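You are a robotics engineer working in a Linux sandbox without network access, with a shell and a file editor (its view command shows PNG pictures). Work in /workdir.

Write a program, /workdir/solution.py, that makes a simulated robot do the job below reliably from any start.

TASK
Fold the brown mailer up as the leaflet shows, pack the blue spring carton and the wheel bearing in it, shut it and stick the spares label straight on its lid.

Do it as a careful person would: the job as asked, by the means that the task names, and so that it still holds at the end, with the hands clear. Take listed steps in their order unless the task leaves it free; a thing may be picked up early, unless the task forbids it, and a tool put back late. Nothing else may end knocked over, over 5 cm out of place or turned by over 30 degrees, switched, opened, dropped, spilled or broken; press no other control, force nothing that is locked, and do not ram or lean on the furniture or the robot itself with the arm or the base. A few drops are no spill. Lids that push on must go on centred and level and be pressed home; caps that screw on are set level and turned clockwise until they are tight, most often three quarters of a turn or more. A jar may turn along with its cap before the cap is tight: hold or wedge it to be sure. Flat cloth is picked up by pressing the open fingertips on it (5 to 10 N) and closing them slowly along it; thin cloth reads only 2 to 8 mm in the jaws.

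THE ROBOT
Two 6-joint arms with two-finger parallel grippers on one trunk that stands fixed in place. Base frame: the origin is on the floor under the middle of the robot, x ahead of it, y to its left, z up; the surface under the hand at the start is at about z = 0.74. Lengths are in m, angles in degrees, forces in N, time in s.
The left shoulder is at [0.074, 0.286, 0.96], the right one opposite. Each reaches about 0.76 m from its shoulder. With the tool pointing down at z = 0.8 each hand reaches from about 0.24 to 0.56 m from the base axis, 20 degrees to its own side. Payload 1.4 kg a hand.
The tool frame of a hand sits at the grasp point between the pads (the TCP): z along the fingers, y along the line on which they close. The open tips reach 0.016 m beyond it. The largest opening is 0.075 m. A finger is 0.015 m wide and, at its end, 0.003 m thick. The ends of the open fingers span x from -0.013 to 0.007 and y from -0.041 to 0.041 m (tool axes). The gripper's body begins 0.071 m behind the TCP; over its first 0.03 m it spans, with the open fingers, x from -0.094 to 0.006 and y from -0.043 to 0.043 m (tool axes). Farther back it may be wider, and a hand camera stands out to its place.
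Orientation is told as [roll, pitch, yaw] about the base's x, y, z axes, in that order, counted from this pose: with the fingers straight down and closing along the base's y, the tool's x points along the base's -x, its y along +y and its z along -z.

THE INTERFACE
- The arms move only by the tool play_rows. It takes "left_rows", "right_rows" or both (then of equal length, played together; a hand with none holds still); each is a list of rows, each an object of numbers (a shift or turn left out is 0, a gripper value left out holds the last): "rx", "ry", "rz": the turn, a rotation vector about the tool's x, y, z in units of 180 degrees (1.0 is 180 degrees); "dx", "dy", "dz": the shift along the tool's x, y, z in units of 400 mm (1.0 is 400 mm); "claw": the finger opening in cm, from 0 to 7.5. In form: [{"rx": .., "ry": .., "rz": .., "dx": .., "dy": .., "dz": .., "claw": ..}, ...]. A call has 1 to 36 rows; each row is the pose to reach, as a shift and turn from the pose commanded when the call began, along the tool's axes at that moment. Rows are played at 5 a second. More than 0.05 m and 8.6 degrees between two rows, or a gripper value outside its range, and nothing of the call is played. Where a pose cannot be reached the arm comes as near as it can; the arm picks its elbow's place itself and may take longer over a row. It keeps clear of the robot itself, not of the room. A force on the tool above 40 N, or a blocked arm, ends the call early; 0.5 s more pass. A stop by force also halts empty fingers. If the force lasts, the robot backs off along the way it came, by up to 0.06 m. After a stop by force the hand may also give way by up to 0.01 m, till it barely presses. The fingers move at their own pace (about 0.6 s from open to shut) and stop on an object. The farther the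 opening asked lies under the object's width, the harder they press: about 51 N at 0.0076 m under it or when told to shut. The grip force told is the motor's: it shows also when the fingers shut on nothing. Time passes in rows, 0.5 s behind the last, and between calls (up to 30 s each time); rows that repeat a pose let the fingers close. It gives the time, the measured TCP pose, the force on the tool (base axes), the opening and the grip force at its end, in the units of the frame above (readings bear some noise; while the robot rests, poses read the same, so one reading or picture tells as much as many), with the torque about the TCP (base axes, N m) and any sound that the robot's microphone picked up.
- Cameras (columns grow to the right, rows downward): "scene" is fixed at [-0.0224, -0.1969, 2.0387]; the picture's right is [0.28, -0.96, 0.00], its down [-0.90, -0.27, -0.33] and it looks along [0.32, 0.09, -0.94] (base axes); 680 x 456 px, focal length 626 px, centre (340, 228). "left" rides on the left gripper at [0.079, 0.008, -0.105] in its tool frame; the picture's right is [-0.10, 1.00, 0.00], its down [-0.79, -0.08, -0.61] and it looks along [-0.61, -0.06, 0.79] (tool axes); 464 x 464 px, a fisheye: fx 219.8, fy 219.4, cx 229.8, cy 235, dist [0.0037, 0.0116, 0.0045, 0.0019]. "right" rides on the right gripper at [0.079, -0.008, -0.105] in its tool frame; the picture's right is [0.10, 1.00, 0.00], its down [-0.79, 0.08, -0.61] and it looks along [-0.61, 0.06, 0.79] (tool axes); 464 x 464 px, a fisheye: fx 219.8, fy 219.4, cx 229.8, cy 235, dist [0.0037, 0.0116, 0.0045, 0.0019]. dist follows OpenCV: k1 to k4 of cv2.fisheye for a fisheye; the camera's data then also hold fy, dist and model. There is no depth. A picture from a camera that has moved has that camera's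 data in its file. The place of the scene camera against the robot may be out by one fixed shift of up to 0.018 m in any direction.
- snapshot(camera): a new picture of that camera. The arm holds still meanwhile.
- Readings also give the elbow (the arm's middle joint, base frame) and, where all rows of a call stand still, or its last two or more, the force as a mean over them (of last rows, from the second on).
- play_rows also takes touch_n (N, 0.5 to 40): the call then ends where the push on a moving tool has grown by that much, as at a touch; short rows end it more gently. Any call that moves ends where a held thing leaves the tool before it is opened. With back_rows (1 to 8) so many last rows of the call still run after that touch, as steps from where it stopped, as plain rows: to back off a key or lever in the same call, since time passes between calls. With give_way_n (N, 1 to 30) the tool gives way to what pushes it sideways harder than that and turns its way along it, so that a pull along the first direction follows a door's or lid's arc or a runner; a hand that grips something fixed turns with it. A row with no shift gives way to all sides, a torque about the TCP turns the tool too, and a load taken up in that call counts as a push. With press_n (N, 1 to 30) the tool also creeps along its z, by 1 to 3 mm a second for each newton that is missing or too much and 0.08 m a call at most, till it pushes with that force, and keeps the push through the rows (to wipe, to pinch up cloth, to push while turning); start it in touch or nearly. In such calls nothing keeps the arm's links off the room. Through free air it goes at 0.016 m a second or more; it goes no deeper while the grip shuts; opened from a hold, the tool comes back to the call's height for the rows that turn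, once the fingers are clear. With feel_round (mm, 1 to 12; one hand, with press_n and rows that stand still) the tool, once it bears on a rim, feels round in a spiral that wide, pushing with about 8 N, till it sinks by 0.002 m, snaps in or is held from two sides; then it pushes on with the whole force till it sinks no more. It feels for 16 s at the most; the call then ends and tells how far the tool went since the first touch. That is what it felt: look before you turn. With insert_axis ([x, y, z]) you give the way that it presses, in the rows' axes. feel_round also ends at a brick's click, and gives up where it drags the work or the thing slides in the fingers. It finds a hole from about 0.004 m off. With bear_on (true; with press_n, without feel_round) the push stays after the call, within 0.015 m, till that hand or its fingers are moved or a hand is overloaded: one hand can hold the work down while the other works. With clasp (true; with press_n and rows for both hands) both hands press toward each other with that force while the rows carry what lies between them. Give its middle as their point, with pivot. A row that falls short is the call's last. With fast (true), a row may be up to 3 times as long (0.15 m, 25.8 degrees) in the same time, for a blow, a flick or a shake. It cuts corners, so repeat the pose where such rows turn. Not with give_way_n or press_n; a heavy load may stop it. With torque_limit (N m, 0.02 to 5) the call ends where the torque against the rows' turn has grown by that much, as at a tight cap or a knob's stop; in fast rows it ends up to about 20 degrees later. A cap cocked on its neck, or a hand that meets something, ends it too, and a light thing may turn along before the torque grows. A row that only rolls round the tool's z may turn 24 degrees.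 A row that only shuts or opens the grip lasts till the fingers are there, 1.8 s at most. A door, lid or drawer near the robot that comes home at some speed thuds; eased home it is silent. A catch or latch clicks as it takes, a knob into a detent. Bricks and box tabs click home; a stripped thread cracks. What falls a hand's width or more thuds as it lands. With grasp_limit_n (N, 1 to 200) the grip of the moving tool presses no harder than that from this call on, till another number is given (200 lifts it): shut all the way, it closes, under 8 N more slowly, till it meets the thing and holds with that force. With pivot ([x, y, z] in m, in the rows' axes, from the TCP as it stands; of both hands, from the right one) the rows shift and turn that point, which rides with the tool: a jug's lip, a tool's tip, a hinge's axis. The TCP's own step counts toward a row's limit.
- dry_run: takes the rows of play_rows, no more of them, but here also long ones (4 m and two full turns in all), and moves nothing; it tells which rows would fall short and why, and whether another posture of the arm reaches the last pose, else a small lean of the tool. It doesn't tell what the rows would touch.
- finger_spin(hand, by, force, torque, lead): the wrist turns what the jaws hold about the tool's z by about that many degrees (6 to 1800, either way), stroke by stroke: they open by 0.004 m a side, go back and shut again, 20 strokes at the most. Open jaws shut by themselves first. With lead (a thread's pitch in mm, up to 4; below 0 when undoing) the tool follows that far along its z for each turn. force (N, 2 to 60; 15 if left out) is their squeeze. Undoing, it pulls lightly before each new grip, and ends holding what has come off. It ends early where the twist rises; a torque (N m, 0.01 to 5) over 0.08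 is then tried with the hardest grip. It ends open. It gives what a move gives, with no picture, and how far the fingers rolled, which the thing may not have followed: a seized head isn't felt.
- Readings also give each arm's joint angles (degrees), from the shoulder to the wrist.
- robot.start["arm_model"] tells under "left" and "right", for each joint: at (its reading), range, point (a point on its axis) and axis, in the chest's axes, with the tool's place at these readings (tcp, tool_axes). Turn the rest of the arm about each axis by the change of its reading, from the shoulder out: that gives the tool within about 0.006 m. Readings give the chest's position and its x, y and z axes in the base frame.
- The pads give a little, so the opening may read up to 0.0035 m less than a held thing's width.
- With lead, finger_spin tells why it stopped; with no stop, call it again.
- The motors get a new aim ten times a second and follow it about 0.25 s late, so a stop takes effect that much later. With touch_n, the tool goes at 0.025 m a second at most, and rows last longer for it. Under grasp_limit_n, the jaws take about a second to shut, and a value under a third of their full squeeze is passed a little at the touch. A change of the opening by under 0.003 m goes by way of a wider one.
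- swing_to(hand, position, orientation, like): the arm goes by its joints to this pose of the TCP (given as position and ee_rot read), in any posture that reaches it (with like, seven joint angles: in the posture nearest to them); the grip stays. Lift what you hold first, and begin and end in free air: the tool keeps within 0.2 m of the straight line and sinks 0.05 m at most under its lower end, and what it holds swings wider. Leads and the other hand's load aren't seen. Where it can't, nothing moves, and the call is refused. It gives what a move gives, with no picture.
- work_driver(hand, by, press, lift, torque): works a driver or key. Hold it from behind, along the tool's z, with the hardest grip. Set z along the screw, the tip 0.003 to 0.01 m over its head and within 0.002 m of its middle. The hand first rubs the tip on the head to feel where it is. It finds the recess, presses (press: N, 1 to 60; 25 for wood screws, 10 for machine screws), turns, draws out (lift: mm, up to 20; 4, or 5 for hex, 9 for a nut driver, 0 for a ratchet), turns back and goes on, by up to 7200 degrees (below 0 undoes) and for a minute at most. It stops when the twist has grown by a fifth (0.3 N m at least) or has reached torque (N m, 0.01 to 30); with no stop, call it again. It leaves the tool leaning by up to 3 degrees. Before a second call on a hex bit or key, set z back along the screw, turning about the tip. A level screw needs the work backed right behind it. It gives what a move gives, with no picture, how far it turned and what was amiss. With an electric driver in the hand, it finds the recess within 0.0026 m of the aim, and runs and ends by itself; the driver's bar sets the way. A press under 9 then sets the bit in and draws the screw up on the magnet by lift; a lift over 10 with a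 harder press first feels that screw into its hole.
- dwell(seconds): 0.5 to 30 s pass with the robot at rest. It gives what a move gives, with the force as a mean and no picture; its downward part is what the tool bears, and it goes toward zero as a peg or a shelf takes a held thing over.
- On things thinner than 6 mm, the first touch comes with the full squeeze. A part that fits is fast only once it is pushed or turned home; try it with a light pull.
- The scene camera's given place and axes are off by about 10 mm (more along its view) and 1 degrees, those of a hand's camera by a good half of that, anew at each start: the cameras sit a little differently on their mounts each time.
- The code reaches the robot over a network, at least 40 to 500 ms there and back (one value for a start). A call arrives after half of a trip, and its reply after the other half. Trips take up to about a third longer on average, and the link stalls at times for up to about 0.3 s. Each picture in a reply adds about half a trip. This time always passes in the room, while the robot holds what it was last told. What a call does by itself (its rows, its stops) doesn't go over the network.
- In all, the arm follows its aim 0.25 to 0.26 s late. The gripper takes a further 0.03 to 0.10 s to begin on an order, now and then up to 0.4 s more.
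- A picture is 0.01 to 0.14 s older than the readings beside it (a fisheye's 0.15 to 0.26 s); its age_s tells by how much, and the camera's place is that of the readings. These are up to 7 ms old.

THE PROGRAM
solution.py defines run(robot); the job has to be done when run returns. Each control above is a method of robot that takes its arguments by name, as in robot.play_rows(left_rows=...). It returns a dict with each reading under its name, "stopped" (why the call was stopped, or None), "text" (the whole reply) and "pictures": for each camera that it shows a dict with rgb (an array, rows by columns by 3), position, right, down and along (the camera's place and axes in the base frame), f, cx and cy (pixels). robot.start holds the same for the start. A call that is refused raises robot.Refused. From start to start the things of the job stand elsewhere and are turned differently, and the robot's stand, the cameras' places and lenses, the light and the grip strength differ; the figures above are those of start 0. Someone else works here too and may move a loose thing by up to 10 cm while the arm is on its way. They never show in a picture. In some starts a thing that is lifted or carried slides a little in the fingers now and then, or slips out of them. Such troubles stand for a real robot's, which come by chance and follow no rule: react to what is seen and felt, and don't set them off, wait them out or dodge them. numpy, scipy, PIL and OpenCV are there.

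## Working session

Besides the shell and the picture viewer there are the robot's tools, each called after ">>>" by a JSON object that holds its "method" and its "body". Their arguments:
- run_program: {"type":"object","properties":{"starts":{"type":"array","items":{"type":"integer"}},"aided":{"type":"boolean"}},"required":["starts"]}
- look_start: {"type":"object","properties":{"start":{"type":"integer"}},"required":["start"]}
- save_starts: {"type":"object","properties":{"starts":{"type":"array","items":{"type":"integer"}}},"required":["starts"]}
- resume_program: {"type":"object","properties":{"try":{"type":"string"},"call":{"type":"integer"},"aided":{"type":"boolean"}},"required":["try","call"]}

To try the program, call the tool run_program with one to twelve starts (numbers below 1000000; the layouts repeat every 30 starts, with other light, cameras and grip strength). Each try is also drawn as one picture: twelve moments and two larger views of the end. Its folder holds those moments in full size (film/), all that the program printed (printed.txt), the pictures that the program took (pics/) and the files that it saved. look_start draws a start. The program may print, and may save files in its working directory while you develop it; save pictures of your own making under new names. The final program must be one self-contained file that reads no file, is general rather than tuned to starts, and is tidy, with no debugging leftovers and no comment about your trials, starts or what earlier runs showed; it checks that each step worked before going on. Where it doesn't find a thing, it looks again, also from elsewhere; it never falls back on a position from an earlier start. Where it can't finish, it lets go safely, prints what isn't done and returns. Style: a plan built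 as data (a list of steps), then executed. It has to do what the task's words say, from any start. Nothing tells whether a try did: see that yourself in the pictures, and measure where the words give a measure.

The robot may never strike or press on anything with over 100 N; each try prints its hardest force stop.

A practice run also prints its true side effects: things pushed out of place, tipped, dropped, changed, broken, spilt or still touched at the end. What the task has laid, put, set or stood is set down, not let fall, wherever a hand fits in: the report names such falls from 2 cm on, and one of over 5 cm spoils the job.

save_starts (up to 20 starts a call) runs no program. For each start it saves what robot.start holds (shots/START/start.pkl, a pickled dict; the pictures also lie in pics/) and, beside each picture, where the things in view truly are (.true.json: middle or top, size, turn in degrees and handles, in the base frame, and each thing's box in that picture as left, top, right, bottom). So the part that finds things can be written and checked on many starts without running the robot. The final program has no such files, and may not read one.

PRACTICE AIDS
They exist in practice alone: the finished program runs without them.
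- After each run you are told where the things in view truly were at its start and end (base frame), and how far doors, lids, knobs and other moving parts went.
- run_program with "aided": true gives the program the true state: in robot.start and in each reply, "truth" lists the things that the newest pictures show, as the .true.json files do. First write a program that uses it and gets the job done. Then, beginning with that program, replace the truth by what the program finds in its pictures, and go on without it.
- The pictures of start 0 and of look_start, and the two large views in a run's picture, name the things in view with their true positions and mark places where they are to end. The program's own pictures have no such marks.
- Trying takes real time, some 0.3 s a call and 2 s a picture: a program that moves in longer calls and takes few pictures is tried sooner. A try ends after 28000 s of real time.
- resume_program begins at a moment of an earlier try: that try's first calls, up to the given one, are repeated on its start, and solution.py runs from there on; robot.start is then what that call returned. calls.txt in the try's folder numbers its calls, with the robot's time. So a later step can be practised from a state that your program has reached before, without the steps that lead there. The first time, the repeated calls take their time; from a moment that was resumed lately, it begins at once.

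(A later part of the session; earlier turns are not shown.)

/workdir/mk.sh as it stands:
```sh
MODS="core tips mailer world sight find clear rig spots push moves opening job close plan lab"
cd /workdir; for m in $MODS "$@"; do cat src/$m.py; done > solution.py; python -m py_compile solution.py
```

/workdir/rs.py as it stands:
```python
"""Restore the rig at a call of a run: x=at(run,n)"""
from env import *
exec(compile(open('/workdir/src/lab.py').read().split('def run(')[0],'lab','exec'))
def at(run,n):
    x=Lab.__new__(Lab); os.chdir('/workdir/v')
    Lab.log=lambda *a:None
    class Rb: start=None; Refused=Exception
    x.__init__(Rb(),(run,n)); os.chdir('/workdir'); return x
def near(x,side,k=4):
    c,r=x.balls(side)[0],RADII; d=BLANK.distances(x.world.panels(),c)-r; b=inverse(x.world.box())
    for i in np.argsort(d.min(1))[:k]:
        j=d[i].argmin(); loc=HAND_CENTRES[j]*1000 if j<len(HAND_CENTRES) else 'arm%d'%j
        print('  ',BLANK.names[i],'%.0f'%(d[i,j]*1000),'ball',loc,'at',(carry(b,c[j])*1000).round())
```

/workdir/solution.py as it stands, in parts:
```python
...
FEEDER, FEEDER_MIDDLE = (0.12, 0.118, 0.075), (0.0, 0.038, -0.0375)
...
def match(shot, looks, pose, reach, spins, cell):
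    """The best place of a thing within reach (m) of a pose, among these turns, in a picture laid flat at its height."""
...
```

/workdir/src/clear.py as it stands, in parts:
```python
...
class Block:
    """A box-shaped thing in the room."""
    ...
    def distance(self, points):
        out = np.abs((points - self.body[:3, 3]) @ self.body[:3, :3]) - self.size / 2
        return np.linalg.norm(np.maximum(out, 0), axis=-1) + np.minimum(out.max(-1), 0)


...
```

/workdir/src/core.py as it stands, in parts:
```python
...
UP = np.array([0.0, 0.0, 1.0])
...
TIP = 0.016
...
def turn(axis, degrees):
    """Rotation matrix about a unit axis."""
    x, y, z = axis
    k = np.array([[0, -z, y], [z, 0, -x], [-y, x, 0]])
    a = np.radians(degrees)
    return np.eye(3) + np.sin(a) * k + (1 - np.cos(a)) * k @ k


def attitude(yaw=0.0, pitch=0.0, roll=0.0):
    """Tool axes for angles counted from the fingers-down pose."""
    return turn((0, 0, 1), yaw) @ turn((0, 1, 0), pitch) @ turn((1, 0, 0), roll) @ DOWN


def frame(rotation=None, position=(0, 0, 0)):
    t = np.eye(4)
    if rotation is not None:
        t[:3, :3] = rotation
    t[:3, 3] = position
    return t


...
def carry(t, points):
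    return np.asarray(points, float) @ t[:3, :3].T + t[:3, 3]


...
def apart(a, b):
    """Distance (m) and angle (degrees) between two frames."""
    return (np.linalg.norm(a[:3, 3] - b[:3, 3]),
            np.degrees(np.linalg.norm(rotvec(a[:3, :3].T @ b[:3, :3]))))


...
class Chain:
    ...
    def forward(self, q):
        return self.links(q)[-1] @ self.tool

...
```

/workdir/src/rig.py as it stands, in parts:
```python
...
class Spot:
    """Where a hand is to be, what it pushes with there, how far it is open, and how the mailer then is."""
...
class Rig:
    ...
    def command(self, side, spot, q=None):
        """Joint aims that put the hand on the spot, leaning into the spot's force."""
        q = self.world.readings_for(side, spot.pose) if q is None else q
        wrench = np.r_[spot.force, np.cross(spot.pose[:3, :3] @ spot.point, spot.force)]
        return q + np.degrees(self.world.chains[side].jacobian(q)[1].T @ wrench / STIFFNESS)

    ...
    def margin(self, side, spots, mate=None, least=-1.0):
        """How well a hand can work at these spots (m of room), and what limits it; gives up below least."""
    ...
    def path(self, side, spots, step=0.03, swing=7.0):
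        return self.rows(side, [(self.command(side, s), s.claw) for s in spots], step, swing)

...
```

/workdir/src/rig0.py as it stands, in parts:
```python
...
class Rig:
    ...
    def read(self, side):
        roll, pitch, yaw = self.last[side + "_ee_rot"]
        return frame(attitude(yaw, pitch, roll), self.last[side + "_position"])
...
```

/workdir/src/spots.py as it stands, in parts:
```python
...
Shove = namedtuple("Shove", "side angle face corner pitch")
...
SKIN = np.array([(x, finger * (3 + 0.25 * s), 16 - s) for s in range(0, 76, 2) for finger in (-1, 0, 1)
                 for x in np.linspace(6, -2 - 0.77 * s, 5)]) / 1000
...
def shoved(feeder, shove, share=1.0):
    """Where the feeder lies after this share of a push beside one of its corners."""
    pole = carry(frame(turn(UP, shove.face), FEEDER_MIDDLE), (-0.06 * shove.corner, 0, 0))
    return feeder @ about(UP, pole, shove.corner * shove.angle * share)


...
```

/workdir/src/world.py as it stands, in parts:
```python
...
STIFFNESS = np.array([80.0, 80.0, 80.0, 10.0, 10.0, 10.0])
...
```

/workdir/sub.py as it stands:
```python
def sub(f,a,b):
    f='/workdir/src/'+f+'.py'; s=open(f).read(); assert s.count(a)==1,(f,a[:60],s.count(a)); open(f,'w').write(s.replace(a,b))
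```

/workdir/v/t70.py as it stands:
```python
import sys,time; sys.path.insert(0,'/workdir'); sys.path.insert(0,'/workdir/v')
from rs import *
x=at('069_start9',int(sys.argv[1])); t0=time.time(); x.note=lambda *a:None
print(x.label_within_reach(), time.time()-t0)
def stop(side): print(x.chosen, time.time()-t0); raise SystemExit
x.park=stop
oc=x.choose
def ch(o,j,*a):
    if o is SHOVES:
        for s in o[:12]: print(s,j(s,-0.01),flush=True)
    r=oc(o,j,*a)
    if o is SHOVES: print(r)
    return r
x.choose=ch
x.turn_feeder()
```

```bash
cd /workdir && cat > v/t71.py <<'E'
import sys,time; sys.path.insert(0,'/workdir'); sys.path.insert(0,'/workdir/v')
from rs import *
x=at('069_start9',293); x.note=lambda *a:None; F=x.things['feeder'].pose
print(STIFFNESS)
def sv(feeder,face,corner,yaw,pitch,lean,off=0,height=0,push=0):
    f = feeder @ frame(turn(UP, face), FEEDER_MIDDLE); axes = turn((1, 0, 0), lean) @ attitude(yaw, pitch)
    tip, point = np.array([48 * corner, -63 - off, height - 10]) / 1000, np.array([0.003, 0, TIP])
    return Spot(f @ frame(axes, tip - axes @ point), point, push * f[:3, 1], 0, touch=("feeder",))
for face,corner in ((0,-1),(90,-1),(270,-1)):
    G=shoved(F,Shove('right',18,face,corner,0)); out=[]
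    for yaw,pitch,lean in product((0,45,90,135,180,225,270,315),(-20,0,20),(16,30,45,60)):
        a=(face,corner,yaw,pitch,lean); x.things['feeder']=Block('feeder',F)
        s=sv(F,*a,push=10); m=x.margin('right',[sv(F,*a,14,85),s])
        if x.things['feeder'].distance(carry(s.pose,SKIN[SKIN[:,2]<0])).min()<0.003: continue
        x.things['feeder']=Block('feeder',G); s=sv(G,*a,push=15); m=min(m,x.margin('right',[s]))
        ch=x.world.chains['right']; soft=apart(ch.forward(x.command('right',s)),s.pose)[0]
        out.append((round(m[0]*1000),m[1],yaw,pitch,lean,round(soft*1000)))
    print(face,corner,sorted(out)[::-1][:10])
E
python v/t71.py
```

```text
[80. 80. 80. 10. 10. 10.]
0 -1 [(-13, 'joint 3', 0, 0, 30, 146), (-14, 'joint 3', 180, -20, 30, 148), (-16, 'joint 3', 180, 20, 30, 95), (-28, 'trunk', 315, 20, 16, 117), (-29, 'joint 3', 0, -20, 30, 143), (-30, 'trunk', 0, 20, 45, 89), (-31, 'trunk', 180, 0, 30, 126), (-39, 'trunk', 45, 0, 45, 136), (-39, 'joint 3', 0, 0, 45, 113), (-40, 'joint 3', 225, 20, 16, 93)]
90 -1 [(12, 'feeder', 315, 0, 30, 64), (9, 'trunk', 315, -20, 45, 67), (4, 'joint 4', 315, 20, 16, 62), (2, 'trunk', 270, -20, 30, 70), (-1, 'trunk', 270, 0, 16, 69), (-3, 'joint 4', 315, 0, 45, 53), (-5, 'trunk', 270, -20, 45, 64), (-7, 'trunk', 270, 0, 30, 61), (-9, 'trunk', 270, 20, 16, 56), (-9, 'trunk', 270, -20, 60, 53)]
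270 -1 [(14, 'feeder', 270, 20, 30, 32), (14, 'feeder', 270, 0, 45, 36), (14, 'feeder', 270, -20, 60, 41), (14, 'feeder', 180, -20, 60, 39), (13, 'joint 4', 315, -20, 60, 37), (13, 'feeder', 315, 0, 45, 39), (13, 'feeder', 270, 20, 16, 44), (13, 'feeder', 270, 0, 30, 48), (13, 'feeder', 270, 0, 16, 56), (13, 'feeder', 270, -20, 45, 51)]
```

```bash
cd /workdir && cat > e1.py <<'E'
from sub import sub
sub('spots','''    """The shut fingertips low against the feeder, with their thick edge outward."""
    face = feeder @ frame(turn(UP, shove.face), FEEDER_MIDDLE)
    axes = turn((1, 0, 0), 16) @ attitude(90 - 90 * shove.corner, shove.pitch)
    tip, point = np.array([48 * shove.corner, -63 - off, height - 10]) / 1000, np.array([0.003, 0, TIP])
''','''    """The shut fingertips low against one side of the feeder."""
    face, axes = feeder @ frame(turn(UP, shove.face), FEEDER_MIDDLE), turn((1, 0, 0), 30) @ attitude(shove.yaw)
    tip, point = np.array([44 * shove.corner, -63 - off, height - 10]) / 1000, np.array([0.003, 0, TIP])
''')
sub('spots','side angle face corner pitch','side angle face corner yaw')
sub('close','(0, 90, 270), (-1, 1), (10, -12))','(90, 270), (-1, 1), (315, 270, 225))')
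E
python e1.py; sh mk.sh z8;  python v/t70.py 293 | cut -c1-130
```

```text
False 1.444261074066162
Shove(side='right', angle=18, face=90, corner=-1, yaw=315) (np.float64(0.008432336446966546), 'other arm')
Shove(side='right', angle=18, face=90, corner=-1, yaw=270) (np.float64(-0.003589988495557351), 'trunk')
Shove(side='right', angle=18, face=90, corner=-1, yaw=225) (np.float64(-0.024811021138601858), 'trunk')
Shove(side='right', angle=18, face=90, corner=1, yaw=315) (-0.01, 'none')
Shove(side='right', angle=18, face=90, corner=1, yaw=270) (-0.01, 'none')
Shove(side='right', angle=18, face=90, corner=1, yaw=225) (-0.01, 'none')
Shove(side='right', angle=18, face=270, corner=-1, yaw=315) (np.float64(0.0016307464125709346), 'trunk')
Shove(side='right', angle=18, face=270, corner=-1, yaw=270) (np.float64(0.0016307464125709346), 'trunk')
Shove(side='right', angle=18, face=270, corner=-1, yaw=225) (np.float64(0.0016307464125709346), 'trunk')
Shove(side='right', angle=18, face=270, corner=1, yaw=315) (np.float64(-0.04829230396425464), 'joint 6')
Shove(side='right', angle=18, face=270, corner=1, yaw=270) (np.float64(-0.00996556466859684), 'joint 4')
Shove(side='right', angle=18, face=270, corner=1, yaw=225) (np.float64(-0.00996556466859684), 'joint 4')
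Shove(side='right', angle=18, face=90, corner=-1, yaw=315)
(np.float64(0.008432336446966546), 'other arm') 25.15437412261963
```

>>> {"method": "run_program", "body": {"starts": [9,219], "aided": true}}

```text
start 9: the program ran to its end; ended at 55 s after 32 calls; force stops 0; side effects: none; picture: runs/071_start9/film.png
truly, at the start (base frame, m): brown mailer middle [0.329, -0.11, 0.741], turned -37.0 degrees; blue spring carton middle [0.454, 0.275, 0.749], turned -46.0 degrees; brown mailer inside top [0.332, -0.107, 0.743], turned -37.0 degrees; wheel bearing middle [0.304, 0.254, 0.748], turned -67.0 degrees; spares label middle [0.293, -0.425, 0.815], turned -98.0 degrees; brown mailer right front ear middle [0.37, -0.247, 0.741], turned to -0.0 degrees (shut 90.0, open 0.0); brown mailer front wall middle [0.277, -0.178, 0.741], turned to 0.0 degrees (shut 90.0, open 0.0); brown mailer right outer wall middle [0.427, -0.184, 0.741], turned to -0.0 degrees (shut 90.0, open 0.0); brown mailer right wall top middle [0.453, -0.204, 0.741], turned to 0.0 degrees (shut 90.0, open 0.0); brown mailer left back ear middle [0.289, 0.027, 0.741], turned to 0.0 degrees (shut 90.0, open 0.0); brown mailer right inner wall middle [0.479, -0.223, 0.741], turned to 0.0 degrees (shut 90.0, open 0.0); brown mailer left lid wing middle [0.35, 0.089, 0.741], turned to 0.0 degrees (shut 90.0, open 0.0); brown mailer left wall top middle [0.205, -0.016, 0.741], turned to -0.0 degrees (shut 90.0, open 0.0); brown mailer left inner wall middle [0.179, 0.004, 0.741], turned to 0.0 degrees (shut 90.0, open 0.0); brown mailer left outer wall middle [0.231, -0.036, 0.741], turned to -0.0 degrees (shut 90.0, open 0.0); label feeder middle [0.331, -0.43, 0.777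], turned -98.0 degrees
truly, at the end (base frame, m): brown mailer middle [0.329, -0.11, 0.741], turned -37.0 degrees; blue spring carton middle [0.454, 0.275, 0.749], turned -46.0 degrees; brown mailer inside top [0.332, -0.107, 0.743], turned -37.0 degrees; wheel bearing middle [0.304, 0.254, 0.748], turned -67.0 degrees; spares label middle [0.3, -0.392, 0.815], turned -110.0 degrees; label feeder middle [0.336, -0.405, 0.777], turned -110.0 degrees; brown mailer right front ear middle [0.37, -0.247, 0.741], turned to -0.0 degrees (shut 90.0, open 0.0); brown mailer right inner wall middle [0.479, -0.223, 0.741], turned to 0.0 degrees (shut 90.0, open 0.0); brown mailer right wall top middle [0.453, -0.204, 0.741], turned to 0.0 degrees (shut 90.0, open 0.0); brown mailer right outer wall middle [0.427, -0.184, 0.741], turned to -0.0 degrees (shut 90.0, open 0.0); brown mailer front wall middle [0.277, -0.178, 0.741], turned to 0.0 degrees (shut 90.0, open 0.0)
truly, parts that move: brown mailer right front ear turns from 90 (shut) to 0 (open) degrees: -0 at the start, -0 to -0 on the way, -0 at the end; brown mailer front wall turns from 90 (shut) to 0 (open) degrees: 0 at the start, 0 to 0 on the way, 0 at the end; brown mailer right outer wall turns from 90 (shut) to 0 (open) degrees: -0 at the start, -0 to -0 on the way, -0 at the end; brown mailer right wall top turns from 90 (shut) to 0 (open) degrees: 0 at the start, 0 to 0 on the way, 0 at the end; brown mailer left back ear turns from 90 (shut) to 0 (open) degrees: 0 at the start, 0 to 0 on the way, 0 at the end; brown mailer right inner wall turns from 90 (shut) to 0 (open) degrees: 0 at the start, 0 to 0 on the way, 0 at the end; brown mailer left lid wing turns from 90 (shut) to 0 (open) degrees: 0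 at the start, 0 to 0 on the way, 0 at the end; brown mailer left wall top turns from 90 (shut) to 0 (open) degrees: -0 at the start, -0 to -0 on the way, -0 at the end

start 219: the program ran to its end; ended at 57 s after 32 calls; force stops 0; side effects: none; picture: runs/071_start219/film.png
truly, at the start (base frame, m): brown mailer middle [0.329, -0.11, 0.741], turned -37.0 degrees; blue spring carton middle [0.454, 0.275, 0.749], turned -46.0 degrees; brown mailer inside top [0.332, -0.107, 0.743], turned -37.0 degrees; wheel bearing middle [0.304, 0.254, 0.748], turned -67.0 degrees; spares label middle [0.293, -0.425, 0.815], turned -98.0 degrees; brown mailer front wall middle [0.277, -0.178, 0.741], turned to 0.0 degrees (shut 90.0, open 0.0); brown mailer left lid wing middle [0.35, 0.089, 0.741], turned to 0.0 degrees (shut 90.0, open 0.0); brown mailer right front ear middle [0.37, -0.247, 0.741], turned to -0.0 degrees (shut 90.0, open 0.0); brown mailer left front ear middle [0.186, -0.108, 0.741], turned to -0.0 degrees (shut 90.0, open 0.0); brown mailer left back ear middle [0.289, 0.027, 0.741], turned to 0.0 degrees (shut 90.0, open 0.0); brown mailer right outer wall middle [0.427, -0.184, 0.741], turned to -0.0 degrees (shut 90.0, open 0.0); brown mailer left outer wall middle [0.231, -0.036, 0.741], turned to -0.0 degrees (shut 90.0, open 0.0); brown mailer right wall top middle [0.453, -0.204, 0.741], turned to 0.0 degrees (shut 90.0, open 0.0); brown mailer back wall middle [0.381, -0.041, 0.741], turned to -0.0 degrees (shut 90.0, open 0.0); brown mailer lid middle [0.432, 0.026, 0.741], turned to -0.0 degrees (shut 90.0, open 0.0); brown mailer left wall top middle [0.205, -0.016, 0.741], turned to -0.0 degrees (shut 90.0,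 open 0.0)
truly, at the end (base frame, m): brown mailer middle [0.329, -0.11, 0.741], turned -37.0 degrees; blue spring carton middle [0.454, 0.275, 0.749], turned -46.0 degrees; brown mailer inside top [0.332, -0.107, 0.743], turned -37.0 degrees; wheel bearing middle [0.304, 0.254, 0.748], turned -67.0 degrees; spares label middle [0.298, -0.397, 0.815], turned -108.0 degrees; label feeder middle [0.334, -0.408, 0.777], turned -108.0 degrees
truly, parts that move: brown mailer front wall turns from 90 (shut) to 0 (open) degrees: 0 at the start, 0 to 0 on the way, 0 at the end; brown mailer left lid wing turns from 90 (shut) to 0 (open) degrees: 0 at the start, 0 to 0 on the way, 0 at the end; brown mailer right front ear turns from 90 (shut) to 0 (open) degrees: -0 at the start, -0 to -0 on the way, -0 at the end; brown mailer left front ear turns from 90 (shut) to 0 (open) degrees: -0 at the start, -0 to -0 on the way, -0 at the end; brown mailer left back ear turns from 90 (shut) to 0 (open) degrees: 0 at the start, 0 to 0 on the way, 0 at the end; brown mailer right outer wall turns from 90 (shut) to 0 (open) degrees: -0 at the start, -0 to -0 on the way, -0 at the end; brown mailer left outer wall turns from 90 (shut) to 0 (open) degrees: -0 at the start, -0 to -0 on the way, -0 at the end; brown mailer right wall top turns from 90 (shut) to 0 (open) degrees: 0 at the start, 0 to 0 on the way, 0 at the end
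```

```bash
cd /workdir && tail -19 runs/071_start9/notes.txt | cut -c1-160; tail -18 runs/071_start219/notes.txt | cut -c1-160
```

```text
22 turn_fe R[183 -329 22]g0/40F[6 -9 -1]
22 TIGHT r -1 feeder turn_feeder
23 turn_fe R[180 -322 25]g0/41F[7 -11 -1]
23 TIGHT r 1 feeder turn_feeder
24 turn_fe R[165 -306 30]g0/40F[5 -12 -1]
24 TIGHT r -1 feeder turn_feeder
25 turn_fe R[159 -301 31]g0/41F[5 -12 -1]
25 TIGHT r -1 feeder turn_feeder
26 turn_fe R[160 -301 31]g0/41F[4 -10 -1]
26 TIGHT r -1 feeder turn_feeder
27 turn_fe R[159 -301 30]g0/41F[4 -9 0]
28 turn_fe R[157 -319 113]g0/41F[1 0 -1]
30 see feeder s [-13. -4.] -1
31 look s 255 0.92 0 dbox -11 -4 -1.3
31 {'name': 'spares label', 'centre': [0.3, -0.392, 0.815], 'size': [0.06, 0.09, 0.0], 'yaw': -110.0, 'tilt': 0, 'foot_top_z': [0.814, 0.816]}
31 [{'name': 'label feeder', 'centre': [0.336, -0.405, 0.777], 'size': [0.12, 0.118, 0.075], 'yaw': -110.0, 'tilt': 0, 'foot_top_z': [0.74, 0.815]}]
32 look s 254 0.92 0 dbox -11 -4 -1.3
32 end
32 label true [129. -243. 13.] -73.1
22 TIGHT r -1 feeder turn_feeder
23 turn_fe R[167 -311 26]g0/35F[4 -10 -2]
23 TIGHT r 1 feeder turn_feeder
24 turn_fe R[167 -311 27]g0/35F[5 -11 -1]
24 TIGHT r -1 feeder turn_feeder
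25 turn_fe R[168 -311 25]g0/35F[5 -12 -1]
25 TIGHT r -1 feeder turn_feeder
26 turn_fe R[165 -306 29]g0/35F[4 -11 0]
26 TIGHT r -1 feeder turn_feeder
27 turn_fe R[165 -305 29]g0/35F[4 -11 0]
28 turn_fe R[158 -318 111]g0/35F[0 1 -1]
30 see feeder s [-10. -5.] -0
31 look s 207 0.96 0 dbox -10 -3 -0.5
31 {'name': 'spares label', 'centre': [0.298, -0.397, 0.815], 'size': [0.06, 0.09, 0.0], 'yaw': -108.0, 'tilt': 0, 'foot_top_z': [0.814, 0.816]}
31 [{'name': 'label feeder', 'centre': [0.334, -0.408, 0.777], 'size': [0.12, 0.118, 0.075], 'yaw': -108.0, 'tilt': 0, 'foot_top_z': [0.74, 0.815]}]
32 look s 207 0.95 0 dbox -10 -3 -0.5
32 end
32 label true [131. -248. 13.] -71.0
```

```bash
cd /workdir && cat > e1.py <<'E'
from sub import sub
sub('spots','(-0.06 * shove.corner, 0, 0)','(-0.12 * shove.corner, 0, 0)')
sub('close','(18, 10), (90, 270)','(16, 8), (90, 270)')
sub('close','(0.034, 22)','(0.038, 22)')
sub('close','.pose, 5.0','.pose, 8.0')
sub('close','judge, 0.0075, -0.002)','judge, 0.006, -0.002)')
E
python e1.py; sh mk.sh;  python v/t70.py 293 | cut -c1-130 | tail -14; cat > hist.py <<'E'
import glob,re,collections
H=collections.defaultdict(list)
for d in sorted(glob.glob('runs/*_start*')):
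    m=re.match(r'runs/(\d+)_start(\d+)$',d)
    if not m or int(m[1])<60: continue
    try: t=open(d+'/notes.txt').read()
    except: continue
    if 'find the things' not in t or int(m[1]) in (70,71): continue
    H[int(m[2])%30].append('%s/%s:%s%s'%(m[1],m[2],'ok' if 'The mailer is packed' in t else 'FAIL','(%d)'%t.count('Trouble') if 'Trouble' in t else ''))
for k in range(30): print(k,*H[k])
E
python hist.py
```

```text
Shove(side='right', angle=16, face=90, corner=-1, yaw=315) (np.float64(0.008432336446966546), 'other arm')
Shove(side='right', angle=16, face=90, corner=-1, yaw=270) (np.float64(0.004577706799403485), 'trunk')
Shove(side='right', angle=16, face=90, corner=-1, yaw=225) (np.float64(-0.018882464907856184), 'trunk')
Shove(side='right', angle=16, face=90, corner=1, yaw=315) (-0.01, 'none')
Shove(side='right', angle=16, face=90, corner=1, yaw=270) (-0.01, 'none')
Shove(side='right', angle=16, face=90, corner=1, yaw=225) (-0.01, 'none')
Shove(side='right', angle=16, face=270, corner=-1, yaw=315) (np.float64(-0.0069975528448514525), 'full stretch')
Shove(side='right', angle=16, face=270, corner=-1, yaw=270) (np.float64(-0.0069975528448514525), 'full stretch')
Shove(side='right', angle=16, face=270, corner=-1, yaw=225) (np.float64(-0.0069975528448514525), 'full stretch')
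Shove(side='right', angle=16, face=270, corner=1, yaw=315) (np.float64(-0.052922803567256496), 'joint 6')
Shove(side='right', angle=16, face=270, corner=1, yaw=270) (-0.01, 'none')
Shove(side='right', angle=16, face=270, corner=1, yaw=225) (-0.01, 'none')
Shove(side='right', angle=16, face=90, corner=-1, yaw=315)
(np.float64(0.008432336446966546), 'other arm') 25.0504207611084
0
1
2 064/32:FAIL(4) 069/2:ok(1) 069/32:ok(5)
3
4 064/34:ok(2) 069/244:ok(1)
5
6
7 064/37:ok
8 064/38:ok
9 064/9:FAIL(4) 069/219:FAIL(7) 069/9:FAIL(4)
10
11 064/11:ok
12 064/42:ok
13
14 064/44:FAIL(4) 069/224:FAIL(4) 069/44:ok
15
16 064/46:ok(3)
17
18 064/48:ok(2) 069/48:ok
19
20
21 069/21:ok(1)
22 069/262:FAIL(5)
23
24
25
26 064/26:ok
27 064/27:ok(1)
28 069/28:ok
29 069/29:ok
```

>>> {"method": "run_program", "body": {"starts": [300,301,303,305,306,309,310,313,315,317,323,324], "aided": true}}

```text
start 300: the program ran to its end; ended at 1152 s after 514 calls; force stops 0; side effects: none; picture: runs/072_start300/film.png
truly, at the start (base frame, m): brown mailer middle [0.322, -0.147, 0.741], turned -98.0 degrees; blue spring carton middle [0.367, 0.288, 0.749], turned 104.0 degrees; brown mailer inside top [0.326, -0.148, 0.743], turned -98.0 degrees; wheel bearing middle [0.511, 0.111, 0.748], turned -177.0 degrees; spares label middle [0.431, -0.405, 0.815], turned -70.0 degrees; brown mailer right outer wall middle [0.306, -0.269, 0.741], turned to -0.0 degrees (shut 90.0, open 0.0); brown mailer left inner wall middle [0.347, 0.04, 0.741], turned to 0.0 degrees (shut 90.0, open 0.0); brown mailer left front ear middle [0.253, -0.022, 0.741], turned to -0.0 degrees (shut 90.0, open 0.0); brown mailer right back ear middle [0.391, -0.272, 0.741], turned to 0.0 degrees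 (shut 90.0, open 0.0); brown mailer left wall top middle [0.342, 0.008, 0.741], turned to 0.0 degrees (shut 90.0, open 0.0); brown mailer back wall middle [0.407, -0.158, 0.741], turned to -0.0 degrees (shut 90.0, open 0.0); brown mailer right wall top middle [0.301, -0.301, 0.741], turned to 0.0 degrees (shut 90.0, open 0.0); brown mailer left outer wall middle [0.338, -0.025, 0.741], turned to -0.0 degrees (shut 90.0, open 0.0); brown mailer right front ear middle [0.223, -0.25, 0.741], turned to -0.0 degrees (shut 90.0, open 0.0); brown mailer front wall middle [0.237, -0.136, 0.741], turned to 0.0 degrees (shut 90.0, open 0.0); brown mailer right inner wall middle [0.297, -0.334, 0.741], turned to 0.0 degrees (shut 90.0, open 0.0)
truly, at the end (base frame, m): brown mailer middle [0.418, 0.055, 0.741], turned -82.0 degrees; spares label middle [0.425, 0.033, 0.8], turned -81.0 degrees; label feeder middle [0.466, -0.392, 0.777], turned -70.0 degrees; brown mailer left wall top middle [0.406, 0.144, 0.801], turned to 81.1 degrees (shut 90.0, open 0.0); brown mailer left outer wall middle [0.405, 0.147, 0.771], turned to 89.6 degrees (shut 90.0, open 0.0); brown mailer left inner wall middle [0.406, 0.14, 0.773], turned to 98.1 degrees (shut 90.0, open 0.0); brown mailer left lid wing middle [0.408, 0.132, 0.777], turned to 99.8 degrees (shut 90.0, open 0.0)
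truly, parts that move: brown mailer right outer wall turns from 90 (shut) to 0 (open) degrees: -0 at the start, -0 to 90.6 on the way, 89.6 at the end; brown mailer left inner wall turns from 90 (shut) to 0 (open) degrees: 0 at the start, 0 to 111 on the way, 98.1 at the end; brown mailer left front ear turns from 90 (shut) to 0 (open) degrees: -0 at the start, -17.9 to 171.1 on the way, 89.5 at the end; brown mailer right back ear turns from 90 (shut) to 0 (open) degrees: 0 at the start, -1.3 to 172 on the way, 89.5 at the end; brown mailer left wall top turns from 90 (shut) to 0 (open) degrees: 0 at the start, -0.1 to 98.3 on the way, 81.1 at the end; brown mailer back wall turns from 90 (shut) to 0 (open) degrees: -0 at the start, -0.2 to 137.6 on the way, 91.3 at the end; brown mailer right wall top turns from 90 (shut) to 0 (open) degrees: 0 at the start, -0.1 to 97.9 on the way, 81.9 at the end; brown mailer left outer wall turns from 90 (shut) to 0 (open) degrees: -0 at the start, -0 to 90.6 on the way, 89.6 at the end

start 301: the program ran to its end; ended at 1171 s after 467 calls; force stops 0; side effects: none; picture: runs/072_start301/film.png
truly, at the start (base frame, m): brown mailer middle [0.37, 0.041, 0.741], turned -58.0 degrees; blue spring carton middle [0.419, 0.395, 0.749], turned -25.0 degrees; brown mailer inside top [0.373, 0.043, 0.743], turned -58.0 degrees; wheel bearing middle [0.52, 0.459, 0.748], turned -149.0 degrees; spares label middle [0.556, -0.279, 0.815], turned -59.0 degrees; brown mailer left inner wall middle [0.271, 0.201, 0.741], turned to 0.0 degrees (shut 90.0, open 0.0); brown mailer left wall top middle [0.288, 0.173, 0.741], turned to 0.0 degrees (shut 90.0, open 0.0); brown mailer left back ear middle [0.382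, 0.183, 0.741], turned to 0.0 degrees (shut 90.0, open 0.0); brown mailer left outer wall middle [0.305, 0.145, 0.741], turned to -0.0 degrees (shut 90.0, open 0.0); brown mailer front wall middle [0.297, -0.004, 0.741], turned to 0.0 degrees (shut 90.0, open 0.0); brown mailer right front ear middle [0.359, -0.101, 0.741], turned to -0.0 degrees (shut 90.0, open 0.0); brown mailer left lid wing middle [0.461, 0.219, 0.741], turned to 0.0 degrees (shut 90.0, open 0.0); brown mailer left front ear middle [0.238, 0.094, 0.741], turned to -0.0 degrees (shut 90.0, open 0.0); brown mailer right outer wall middle [0.435, -0.064, 0.741], turned to -0.0 degrees (shut 90.0, open 0.0); brown mailer right wall top middle [0.452, -0.092, 0.741], turned to 0.0 degrees (shut 90.0, open 0.0); brown mailer back wall middle [0.443, 0.086, 0.741], turned to -0.0 degrees (shut 90.0, open 0.0)
truly, at the end (base frame, m): brown mailer middle [0.42, 0.035, 0.741], turned -80.0 degrees; spares label middle [0.424, 0.016, 0.8], turned -81.0 degrees; label feeder middle [0.589, -0.26, 0.777], turned -59.0 degrees; brown mailer left wall top middle [0.405, 0.124, 0.801], turned to 81.2 degrees (shut 90.0, open 0.0); brown mailer left outer wall middle [0.404, 0.127, 0.771], turned to 89.6 degrees (shut 90.0, open 0.0); brown mailer left inner wall middle [0.406, 0.12, 0.773], turned to 98.0 degrees (shut 90.0, open 0.0); brown mailer left lid wing middle [0.407, 0.113, 0.777], turned to 96.0 degrees (shut 90.0, open 0.0)
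truly, parts that move: brown mailer left inner wall turns from 90 (shut) to 0 (open) degrees: 0 at the start, -0.1 to 108.8 on the way, 98 at the end; brown mailer left wall top turns from 90 (shut) to 0 (open) degrees: 0 at the start, -0.1 to 97.8 on the way, 81.2 at the end; brown mailer left back ear turns from 90 (shut) to 0 (open) degrees: 0 at the start, -4.9 to 168.2 on the way, 89.5 at the end; brown mailer left outer wall turns from 90 (shut) to 0 (open) degrees: -0 at the start, -0.1 to 90.6 on the way, 89.6 at the end; brown mailer front wall turns from 90 (shut) to 0 (open) degrees: 0 at the start, 0 to 144 on the way, 85.5 at the end; brown mailer right front ear turns from 90 (shut) to 0 (open) degrees: -0 at the start, -17.1 to 163.3 on the way, 89.5 at the end; brown mailer left lid wing turns from 90 (shut) to 0 (open) degrees: 0 at the start, 0 to 160.4 on the way, 96 at the end; brown mailer left front ear turns from 90 (shut) to 0 (open) degrees: -0 at the start, -17.1 to 166.9 on the way, 89.5 at the end

start 303: the program ran to its end; ended at 1294 s after 521 calls; force stops 2, the hardest at 40 N; side effects: none; picture: runs/072_start303/film.png
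truly, at the start (base frame, m): brown mailer middle [0.396, 0.046, 0.741], turned 172.0 degrees; blue spring carton middle [0.258, 0.419, 0.749], turned -56.0 degrees; brown mailer inside top [0.396, 0.042, 0.743], turned 172.0 degrees; wheel bearing middle [0.378, 0.259, 0.748], turned 40.0 degrees; spares label middle [0.47, -0.313, 0.815], turned -59.0 degrees; brown mailer right back ear middle [0.27, -0.021, 0.741], turned to 0.0 degrees (shut 90.0, open 0.0); brown mailer right lid wing middle [0.269, -0.109, 0.741], turned to 0.0 degrees (shut 90.0, open 0.0); brown mailer right front ear middle [0.295, 0.146, 0.741], turned to -0.0 degrees (shut 90.0, open 0.0); brown mailer back wall middle [0.384, -0.04, 0.741], turned to -0.0 degrees (shut 90.0, open 0.0); brown mailer right outer wall middle [0.275, 0.063, 0.741], turned to -0.0 degrees (shut 90.0, open 0.0); brown mailer right wall top middle [0.242, 0.068, 0.741], turned to -0.0 degrees (shut 90.0, open 0.0); brown mailer lid middle [0.372, -0.123, 0.741], turned to -0.0 degrees (shut 90.0, open 0.0); brown mailer right inner wall middle [0.21, 0.073, 0.741], turned to 0.0 degrees (shut 90.0, open 0.0); brown mailer front wall middle [0.409, 0.13, 0.741], turned to 0.0 degrees (shut 90.0, open 0.0); brown mailer tuck flap middle [0.36, -0.203, 0.741], turned to -0.0 degrees (shut 90.0, open 0.0); brown mailer left lid wing middle [0.474, -0.139, 0.741], turned to 0.0 degrees (shut 90.0, open 0.0)
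truly, at the end (base frame, m): brown mailer middle [0.418, 0.068, 0.741], turned -80.0 degrees; spares label middle [0.42, 0.044, 0.8], turned -80.0 degrees; label feeder middle [0.503, -0.294, 0.777], turned -59.0 degrees; brown mailer left wall top middle [0.401, 0.157, 0.801], turned to 80.5 degrees (shut 90.0, open 0.0); brown mailer left outer wall middle [0.401, 0.16, 0.771], turned to 89.6 degrees (shut 90.0, open 0.0); brown mailer left back ear middle [0.432, 0.162, 0.769], turned to 89.5 degrees (shut 90.0, open 0.0); brown mailer left inner wall middle [0.402, 0.153, 0.773], turned to 98.7 degrees (shut 90.0, open 0.0); brown mailer left lid wing middle [0.404, 0.147, 0.777], turned to 94.2 degrees (shut 90.0, open 0.0)
truly, parts that move: brown mailer right back ear turns from 90 (shut) to 0 (open) degrees: 0 at the start, -1.1 to 172 on the way, 89.5 at the end; brown mailer right lid wing turns from 90 (shut) to 0 (open) degrees: 0 at the start, 0 to 166.2 on the way, 99.5 at the end; brown mailer right front ear turns from 90 (shut) to 0 (open) degrees: -0 at the start, -19.6 to 168.1 on the way, 89.8 at the end; brown mailer back wall turns from 90 (shut) to 0 (open) degrees: -0 at the start, -0.1 to 137.7 on the way, 91.3 at the end; brown mailer right outer wall turns from 90 (shut) to 0 (open) degrees: -0 at the start, -0 to 90.7 on the way, 89.6 at the end; brown mailer right wall top turns from 90 (shut) to 0 (open) degrees: -0 at the start, -0 to 98 on the way, 81.2 at the end; brown mailer lid turns from 90 (shut) to 0 (open) degrees: -0 at the start, -2.1 to 91.1 on the way, 91.1 at the end; brown mailer right inner wall turns from 90 (shut) to 0 (open) degrees: 0 at the start, 0 to 111.7 on the way, 98 at the end

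start 305: the program ran to its end; ended at 1063 s after 467 calls; force stops 0; side effects: none; picture: runs/072_start305/film.png
truly, at the start (base frame, m): brown mailer middle [0.385, 0.005, 0.741], turned 9.0 degrees; blue spring carton middle [0.534, 0.252, 0.749], turned 119.0 degrees; brown mailer inside top [0.384, 0.008, 0.743], turned 9.0 degrees; wheel bearing middle [0.501, 0.423, 0.748], turned -44.0 degrees; spares label middle [0.414, -0.232, 0.815], turned -107.0 degrees; brown mailer tuck flap middle [0.345, 0.253, 0.741], turned to -0.0 degrees (shut 90.0, open 0.0); brown mailer lid middle [0.357, 0.173, 0.741], turned to -0.0 degrees (shut 90.0, open 0.0); brown mailer left lid wing middle [0.255, 0.157, 0.741], turned to 0.0 degrees (shut 90.0, open 0.0); brown mailer right lid wing middle [0.46, 0.19, 0.741], turned to 0.0 degrees (shut 90.0, open 0.0); brown mailer back wall middle [0.371, 0.09, 0.741], turned to -0.0 degrees (shut 90.0, open 0.0); brown mailer left back ear middle [0.258, 0.07, 0.741], turned to 0.0 degrees (shut 90.0, open 0.0); brown mailer left front ear middle [0.285, -0.097, 0.741], turned to -0.0 degrees (shut 90.0, open 0.0); brown mailer left outer wall middle [0.263, -0.015, 0.741], turned to -0.0 degrees (shut 90.0, open 0.0); brown mailer left wall top middle [0.231, -0.02, 0.741], turned to -0.0 degrees (shut 90.0, open 0.0); brown mailer right back ear middle [0.485, 0.106, 0.741], turned to 0.0 degrees (shut 90.0, open 0.0); brown mailer left inner wall middle [0.199, -0.025, 0.741], turned to -0.0 degrees (shut 90.0, open 0.0)
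truly, at the end (base frame, m): brown mailer middle [0.459, 0.031, 0.741], turned -74.0 degrees; spares label middle [0.46, 0.016, 0.8], turned -77.0 degrees; label feeder middle [0.45, -0.243, 0.777], turned -107.0 degrees; brown mailer left wall top middle [0.434, 0.118, 0.801], turned to 80.5 degrees (shut 90.0, open 0.0); brown mailer left outer wall middle [0.433, 0.121, 0.771], turned to 89.6 degrees (shut 90.0, open 0.0); brown mailer left inner wall middle [0.435, 0.114, 0.773], turned to 98.7 degrees (shut 90.0, open 0.0); brown mailer left lid wing middle [0.438, 0.105, 0.777], turned to 103.1 degrees (shut 90.0, open 0.0)
truly, parts that move: brown mailer tuck flap turns from 90 (shut) to 0 (open) degrees: -0 at the start, -0 to 115.7 on the way, 88.4 at the end; brown mailer lid turns from 90 (shut) to 0 (open) degrees: -0 at the start, -0.8 to 91.1 on the way, 91.1 at the end; brown mailer left lid wing turns from 90 (shut) to 0 (open) degrees: 0 at the start, 0 to 172 on the way, 103.1 at the end; brown mailer right lid wing turns from 90 (shut) to 0 (open) degrees: 0 at the start, 0 to 166.1 on the way, 99.2 at the end; brown mailer back wall turns from 90 (shut) to 0 (open) degrees: -0 at the start, -0.2 to 138.3 on the way, 91.3 at the end; brown mailer left back ear turns from 90 (shut) to 0 (open) degrees: 0 at the start, -5.4 to 171.6 on the way, 89.5 at the end; brown mailer left front ear turns from 90 (shut) to 0 (open) degrees: -0 at the start, -21.2 to 164.8 on the way, 89.5 at the end; brown mailer left outer wall turns from 90 (shut) to 0 (open) degrees: -0 at the start, -0 to 90.7 on the way, 89.6 at the end

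start 306: the program ran to its end; ended at 1133 s after 463 calls; force stops 0; side effects: none; picture: runs/072_start306/film.png
truly, at the start (base frame, m): brown mailer middle [0.339, 0.018, 0.741], turned -71.0 degrees; blue spring carton middle [0.558, 0.348, 0.749], turned -138.0 degrees; brown mailer inside top [0.343, 0.019, 0.743], turned -71.0 degrees; wheel bearing middle [0.311, 0.313, 0.748], turned -58.0 degrees; spares label middle [0.387, -0.388, 0.815], turned -65.0 degrees; brown mailer front wall middle [0.258, -0.01, 0.741], turned to 0.0 degrees (shut 90.0, open 0.0); brown mailer right front ear middle [0.295, -0.118, 0.741], turned to -0.0 degrees (shut 90.0, open 0.0); brown mailer right outer wall middle [0.378, -0.099, 0.741], turned to -0.0 degrees (shut 90.0, open 0.0); brown mailer right wall top middle [0.389, -0.13, 0.741], turned to 0.0 degrees (shut 90.0, open 0.0); brown mailer left inner wall middle [0.279, 0.196, 0.741], turned to 0.0 degrees (shut 90.0, open 0.0); brown mailer right inner wall middle [0.399, -0.161, 0.741], turned to 0.0 degrees (shut 90.0, open 0.0); brown mailer left wall top middle [0.289, 0.166, 0.741], turned to 0.0 degrees (shut 90.0, open 0.0); brown mailer left front ear middle [0.222, 0.1, 0.741], turned to -0.0 degrees (shut 90.0, open 0.0); brown mailer left outer wall middle [0.3, 0.134, 0.741], turned to -0.0 degrees (shut 90.0, open 0.0); brown mailer left back ear middle [0.383, 0.154, 0.741], turned to 0.0 degrees (shut 90.0, open 0.0); brown mailer right back ear middle [0.456, -0.064, 0.741], turned to 0.0 degrees (shut 90.0, open 0.0)
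truly, at the end (base frame, m): brown mailer middle [0.44, 0.028, 0.741], turned -75.0 degrees; spares label middle [0.446, 0.004, 0.8], turned -77.0 degrees; label feeder middle [0.422, -0.372, 0.777], turned -65.0 degrees; brown mailer left wall top middle [0.417, 0.115, 0.801], turned to 82.3 degrees (shut 90.0, open 0.0); brown mailer left outer wall middle [0.416, 0.118, 0.771], turned to 89.6 degrees (shut 90.0, open 0.0); brown mailer left back ear middle [0.447, 0.123, 0.769], turned to 89.5 degrees (shut 90.0, open 0.0); brown mailer left inner wall middle [0.418, 0.111, 0.772], turned to 96.9 degrees (shut 90.0, open 0.0); brown mailer left lid wing middle [0.42, 0.104, 0.777], turned to 97.3 degrees (shut 90.0, open 0.0)
truly, parts that move: brown mailer front wall turns from 90 (shut) to 0 (open) degrees: 0 at the start, 0 to 144.7 on the way, 86.9 at the end; brown mailer right front ear turns from 90 (shut) to 0 (open) degrees: -0 at the start, -18.9 to 164.5 on the way, 89.6 at the end; brown mailer right outer wall turns from 90 (shut) to 0 (open) degrees: -0 at the start, -0 to 90.6 on the way, 89.6 at the end; brown mailer right wall top turns from 90 (shut) to 0 (open) degrees: 0 at the start, 0 to 98.5 on the way, 80.5 at the end; brown mailer left inner wall turns from 90 (shut) to 0 (open) degrees: 0 at the start, 0 to 109.2 on the way, 96.9 at the end; brown mailer right inner wall turns from 90 (shut) to 0 (open) degrees: 0 at the start, 0 to 110.7 on the way, 98.7 at the end; brown mailer left wall top turns from 90 (shut) to 0 (open) degrees: 0 at the start, -0.1 to 98.7 on the way, 82.3 at the end; brown mailer left front ear turns from 90 (shut) to 0 (open) degrees: -0 at the start, -18.9 to 170.4 on the way, 89.5 at the end

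start 309: the program ran to its end; ended at 799 s after 363 calls; force stops 0; side effects: none; picture: runs/072_start309/film.png
truly, at the start (base frame, m): brown mailer middle [0.329, -0.11, 0.741], turned -37.0 degrees; blue spring carton middle [0.454, 0.275, 0.749], turned -46.0 degrees; brown mailer inside top [0.332, -0.107, 0.743], turned -37.0 degrees; wheel bearing middle [0.304, 0.254, 0.748], turned -67.0 degrees; spares label middle [0.293, -0.425, 0.815], turned -98.0 degrees; brown mailer right front ear middle [0.37, -0.247, 0.741], turned to -0.0 degrees (shut 90.0, open 0.0); brown mailer front wall middle [0.277, -0.178, 0.741], turned to 0.0 degrees (shut 90.0, open 0.0); brown mailer right outer wall middle [0.427, -0.184, 0.741], turned to -0.0 degrees (shut 90.0, open 0.0); brown mailer right wall top middle [0.453, -0.204, 0.741], turned to 0.0 degrees (shut 90.0, open 0.0); brown mailer right inner wall middle [0.479, -0.223, 0.741], turned to 0.0 degrees (shut 90.0, open 0.0); brown mailer left back ear middle [0.289, 0.027, 0.741], turned to 0.0 degrees (shut 90.0, open 0.0); label feeder middle [0.331, -0.43, 0.777], turned -98.0 degrees; brown mailer left lid wing middle [0.35, 0.089, 0.741], turned to 0.0 degrees (shut 90.0, open 0.0); brown mailer left wall top middle [0.205, -0.016, 0.741], turned to -0.0 degrees (shut 90.0, open 0.0); brown mailer left inner wall middle [0.179, 0.004, 0.741], turned to 0.0 degrees (shut 90.0, open 0.0); brown mailer right back ear middle [0.472, -0.112, 0.741], turned to 0.0 degrees (shut 90.0, open 0.0)
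truly, at the end (base frame, m): blue spring carton middle [0.377, 0.538, 0.749], turned 39.0 degrees; wheel bearing middle [0.495, 0.554, 0.748], turned -22.0 degrees; spares label middle [0.293, -0.425, 0.815], turned -98.0 degrees; brown mailer right front ear middle [0.367, -0.534, 0.833], turned to 89.5 degrees (shut 90.0, open 0.0); brown mailer right wall top middle [0.335, -0.534, 0.802], turned to 81.2 degrees (shut 90.0, open 0.0); brown mailer right outer wall middle [0.365, -0.531, 0.8], turned to 89.6 degrees (shut 90.0, open 0.0); brown mailer front wall middle [0.368, -0.625, 0.858], turned to 86.0 degrees (shut 90.0, open 0.0); label feeder middle [0.331, -0.43, 0.777], turned -98.0 degrees; brown mailer right lid wing middle [0.276, -0.519, 0.742], turned to -0.5 degrees (shut 90.0, open 0.0); brown mailer back wall middle [0.36, -0.624, 0.742], turned to 86.1 degrees (shut 90.0, open 0.0); brown mailer lid middle [0.275, -0.623, 0.742], turned to 0.6 degrees (shut 90.0, open 0.0); brown mailer left inner wall middle [0.361, -0.711, 0.8], turned to 96.5 degrees (shut 90.0, open 0.0); brown mailer left wall top middle [0.332, -0.714, 0.802], turned to 82.7 degrees (shut 90.0, open 0.0); brown mailer left outer wall middle [0.362, -0.718, 0.8], turned to 89.5 degrees (shut 90.0, open 0.0); brown mailer tuck flap middle [0.198, -0.622, 0.756], turned to 29.5 degrees (shut 90.0, open 0.0); brown mailer left lid wing middle [0.273, -0.727, 0.743], turned to 1.3 degrees (shut 90.0, open 0.0)
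truly, parts that move: brown mailer right front ear turns from 90 (shut) to 0 (open) degrees: -0 at the start, -18.2 to 162.4 on the way, 89.5 at the end; brown mailer front wall turns from 90 (shut) to 0 (open) degrees: 0 at the start, 0 to 144.4 on the way, 86 at the end; brown mailer right outer wall turns from 90 (shut) to 0 (open) degrees: -0 at the start, -0 to 90.6 on the way, 89.6 at the end; brown mailer right wall top turns from 90 (shut) to 0 (open) degrees: 0 at the start, -0.1 to 98.4 on the way, 81.2 at the end; brown mailer right inner wall turns from 90 (shut) to 0 (open) degrees: 0 at the start, 0 to 111.5 on the way, 98.1 at the end; brown mailer left back ear turns from 90 (shut) to 0 (open) degrees: 0 at the start, -4.9 to 171.6 on the way, 89.5 at the end; brown mailer left lid wing turns from 90 (shut) to 0 (open) degrees: 0 at the start, 0 to 1.3 on the way, 1.3 at the end; brown mailer left wall top turns from 90 (shut) to 0 (open) degrees: -0 at the start, -0 to 97.7 on the way, 82.7 at the end

start 310: the program ran to its end; ended at 1068 s after 486 calls; force stops 0; side effects: none; picture: runs/072_start310/film.png
truly, at the start (base frame, m): brown mailer middle [0.473, -0.122, 0.741], turned -42.0 degrees; blue spring carton middle [0.386, 0.209, 0.749], turned 115.0 degrees; brown mailer inside top [0.476, -0.119, 0.743], turned -42.0 degrees; wheel bearing middle [0.476, 0.273, 0.748], turned -79.0 degrees; spares label middle [0.556, -0.419, 0.815], turned -81.0 degrees; brown mailer front wall middle [0.416, -0.186, 0.741], turned to 0.0 degrees (shut 90.0, open 0.0); brown mailer left inner wall middle [0.334, 0.003, 0.741], turned to 0.0 degrees (shut 90.0, open 0.0); brown mailer left front ear middle [0.331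, -0.109, 0.741], turned to -0.0 degrees (shut 90.0, open 0.0); brown mailer left wall top middle [0.358, -0.018, 0.741], turned to 0.0 degrees (shut 90.0, open 0.0); brown mailer left outer wall middle [0.382, -0.04, 0.741], turned to -0.0 degrees (shut 90.0, open 0.0); brown mailer left back ear middle [0.445, 0.017, 0.741], turned to 0.0 degrees (shut 90.0, open 0.0); brown mailer right front ear middle [0.502, -0.262, 0.741], turned to -0.0 degrees (shut 90.0, open 0.0); brown mailer left lid wing middle [0.511, 0.074, 0.741], turned to 0.0 degrees (shut 90.0, open 0.0); brown mailer right outer wall middle [0.565, -0.205, 0.741], turned to -0.0 degrees (shut 90.0, open 0.0); brown mailer back wall middle [0.531, -0.058, 0.741], turned to -0.0 degrees (shut 90.0, open 0.0); brown mailer right wall top middle [0.589, -0.227, 0.741], turned to 0.0 degrees (shut 90.0, open 0.0)
truly, at the end (base frame, m): brown mailer middle [0.433, 0.02, 0.741], turned -81.0 degrees; spares label middle [0.435, 0.006, 0.8], turned -81.0 degrees; label feeder middle [0.593, -0.413, 0.777], turned -81.0 degrees; brown mailer left wall top middle [0.419, 0.109, 0.801], turned to 81.7 degrees (shut 90.0, open 0.0); brown mailer left outer wall middle [0.419, 0.113, 0.771], turned to 89.6 degrees (shut 90.0, open 0.0); brown mailer left inner wall middle [0.42, 0.106, 0.772], turned to 97.6 degrees (shut 90.0, open 0.0); brown mailer left lid wing middle [0.421, 0.098, 0.777], turned to 98.0 degrees (shut 90.0, open 0.0)
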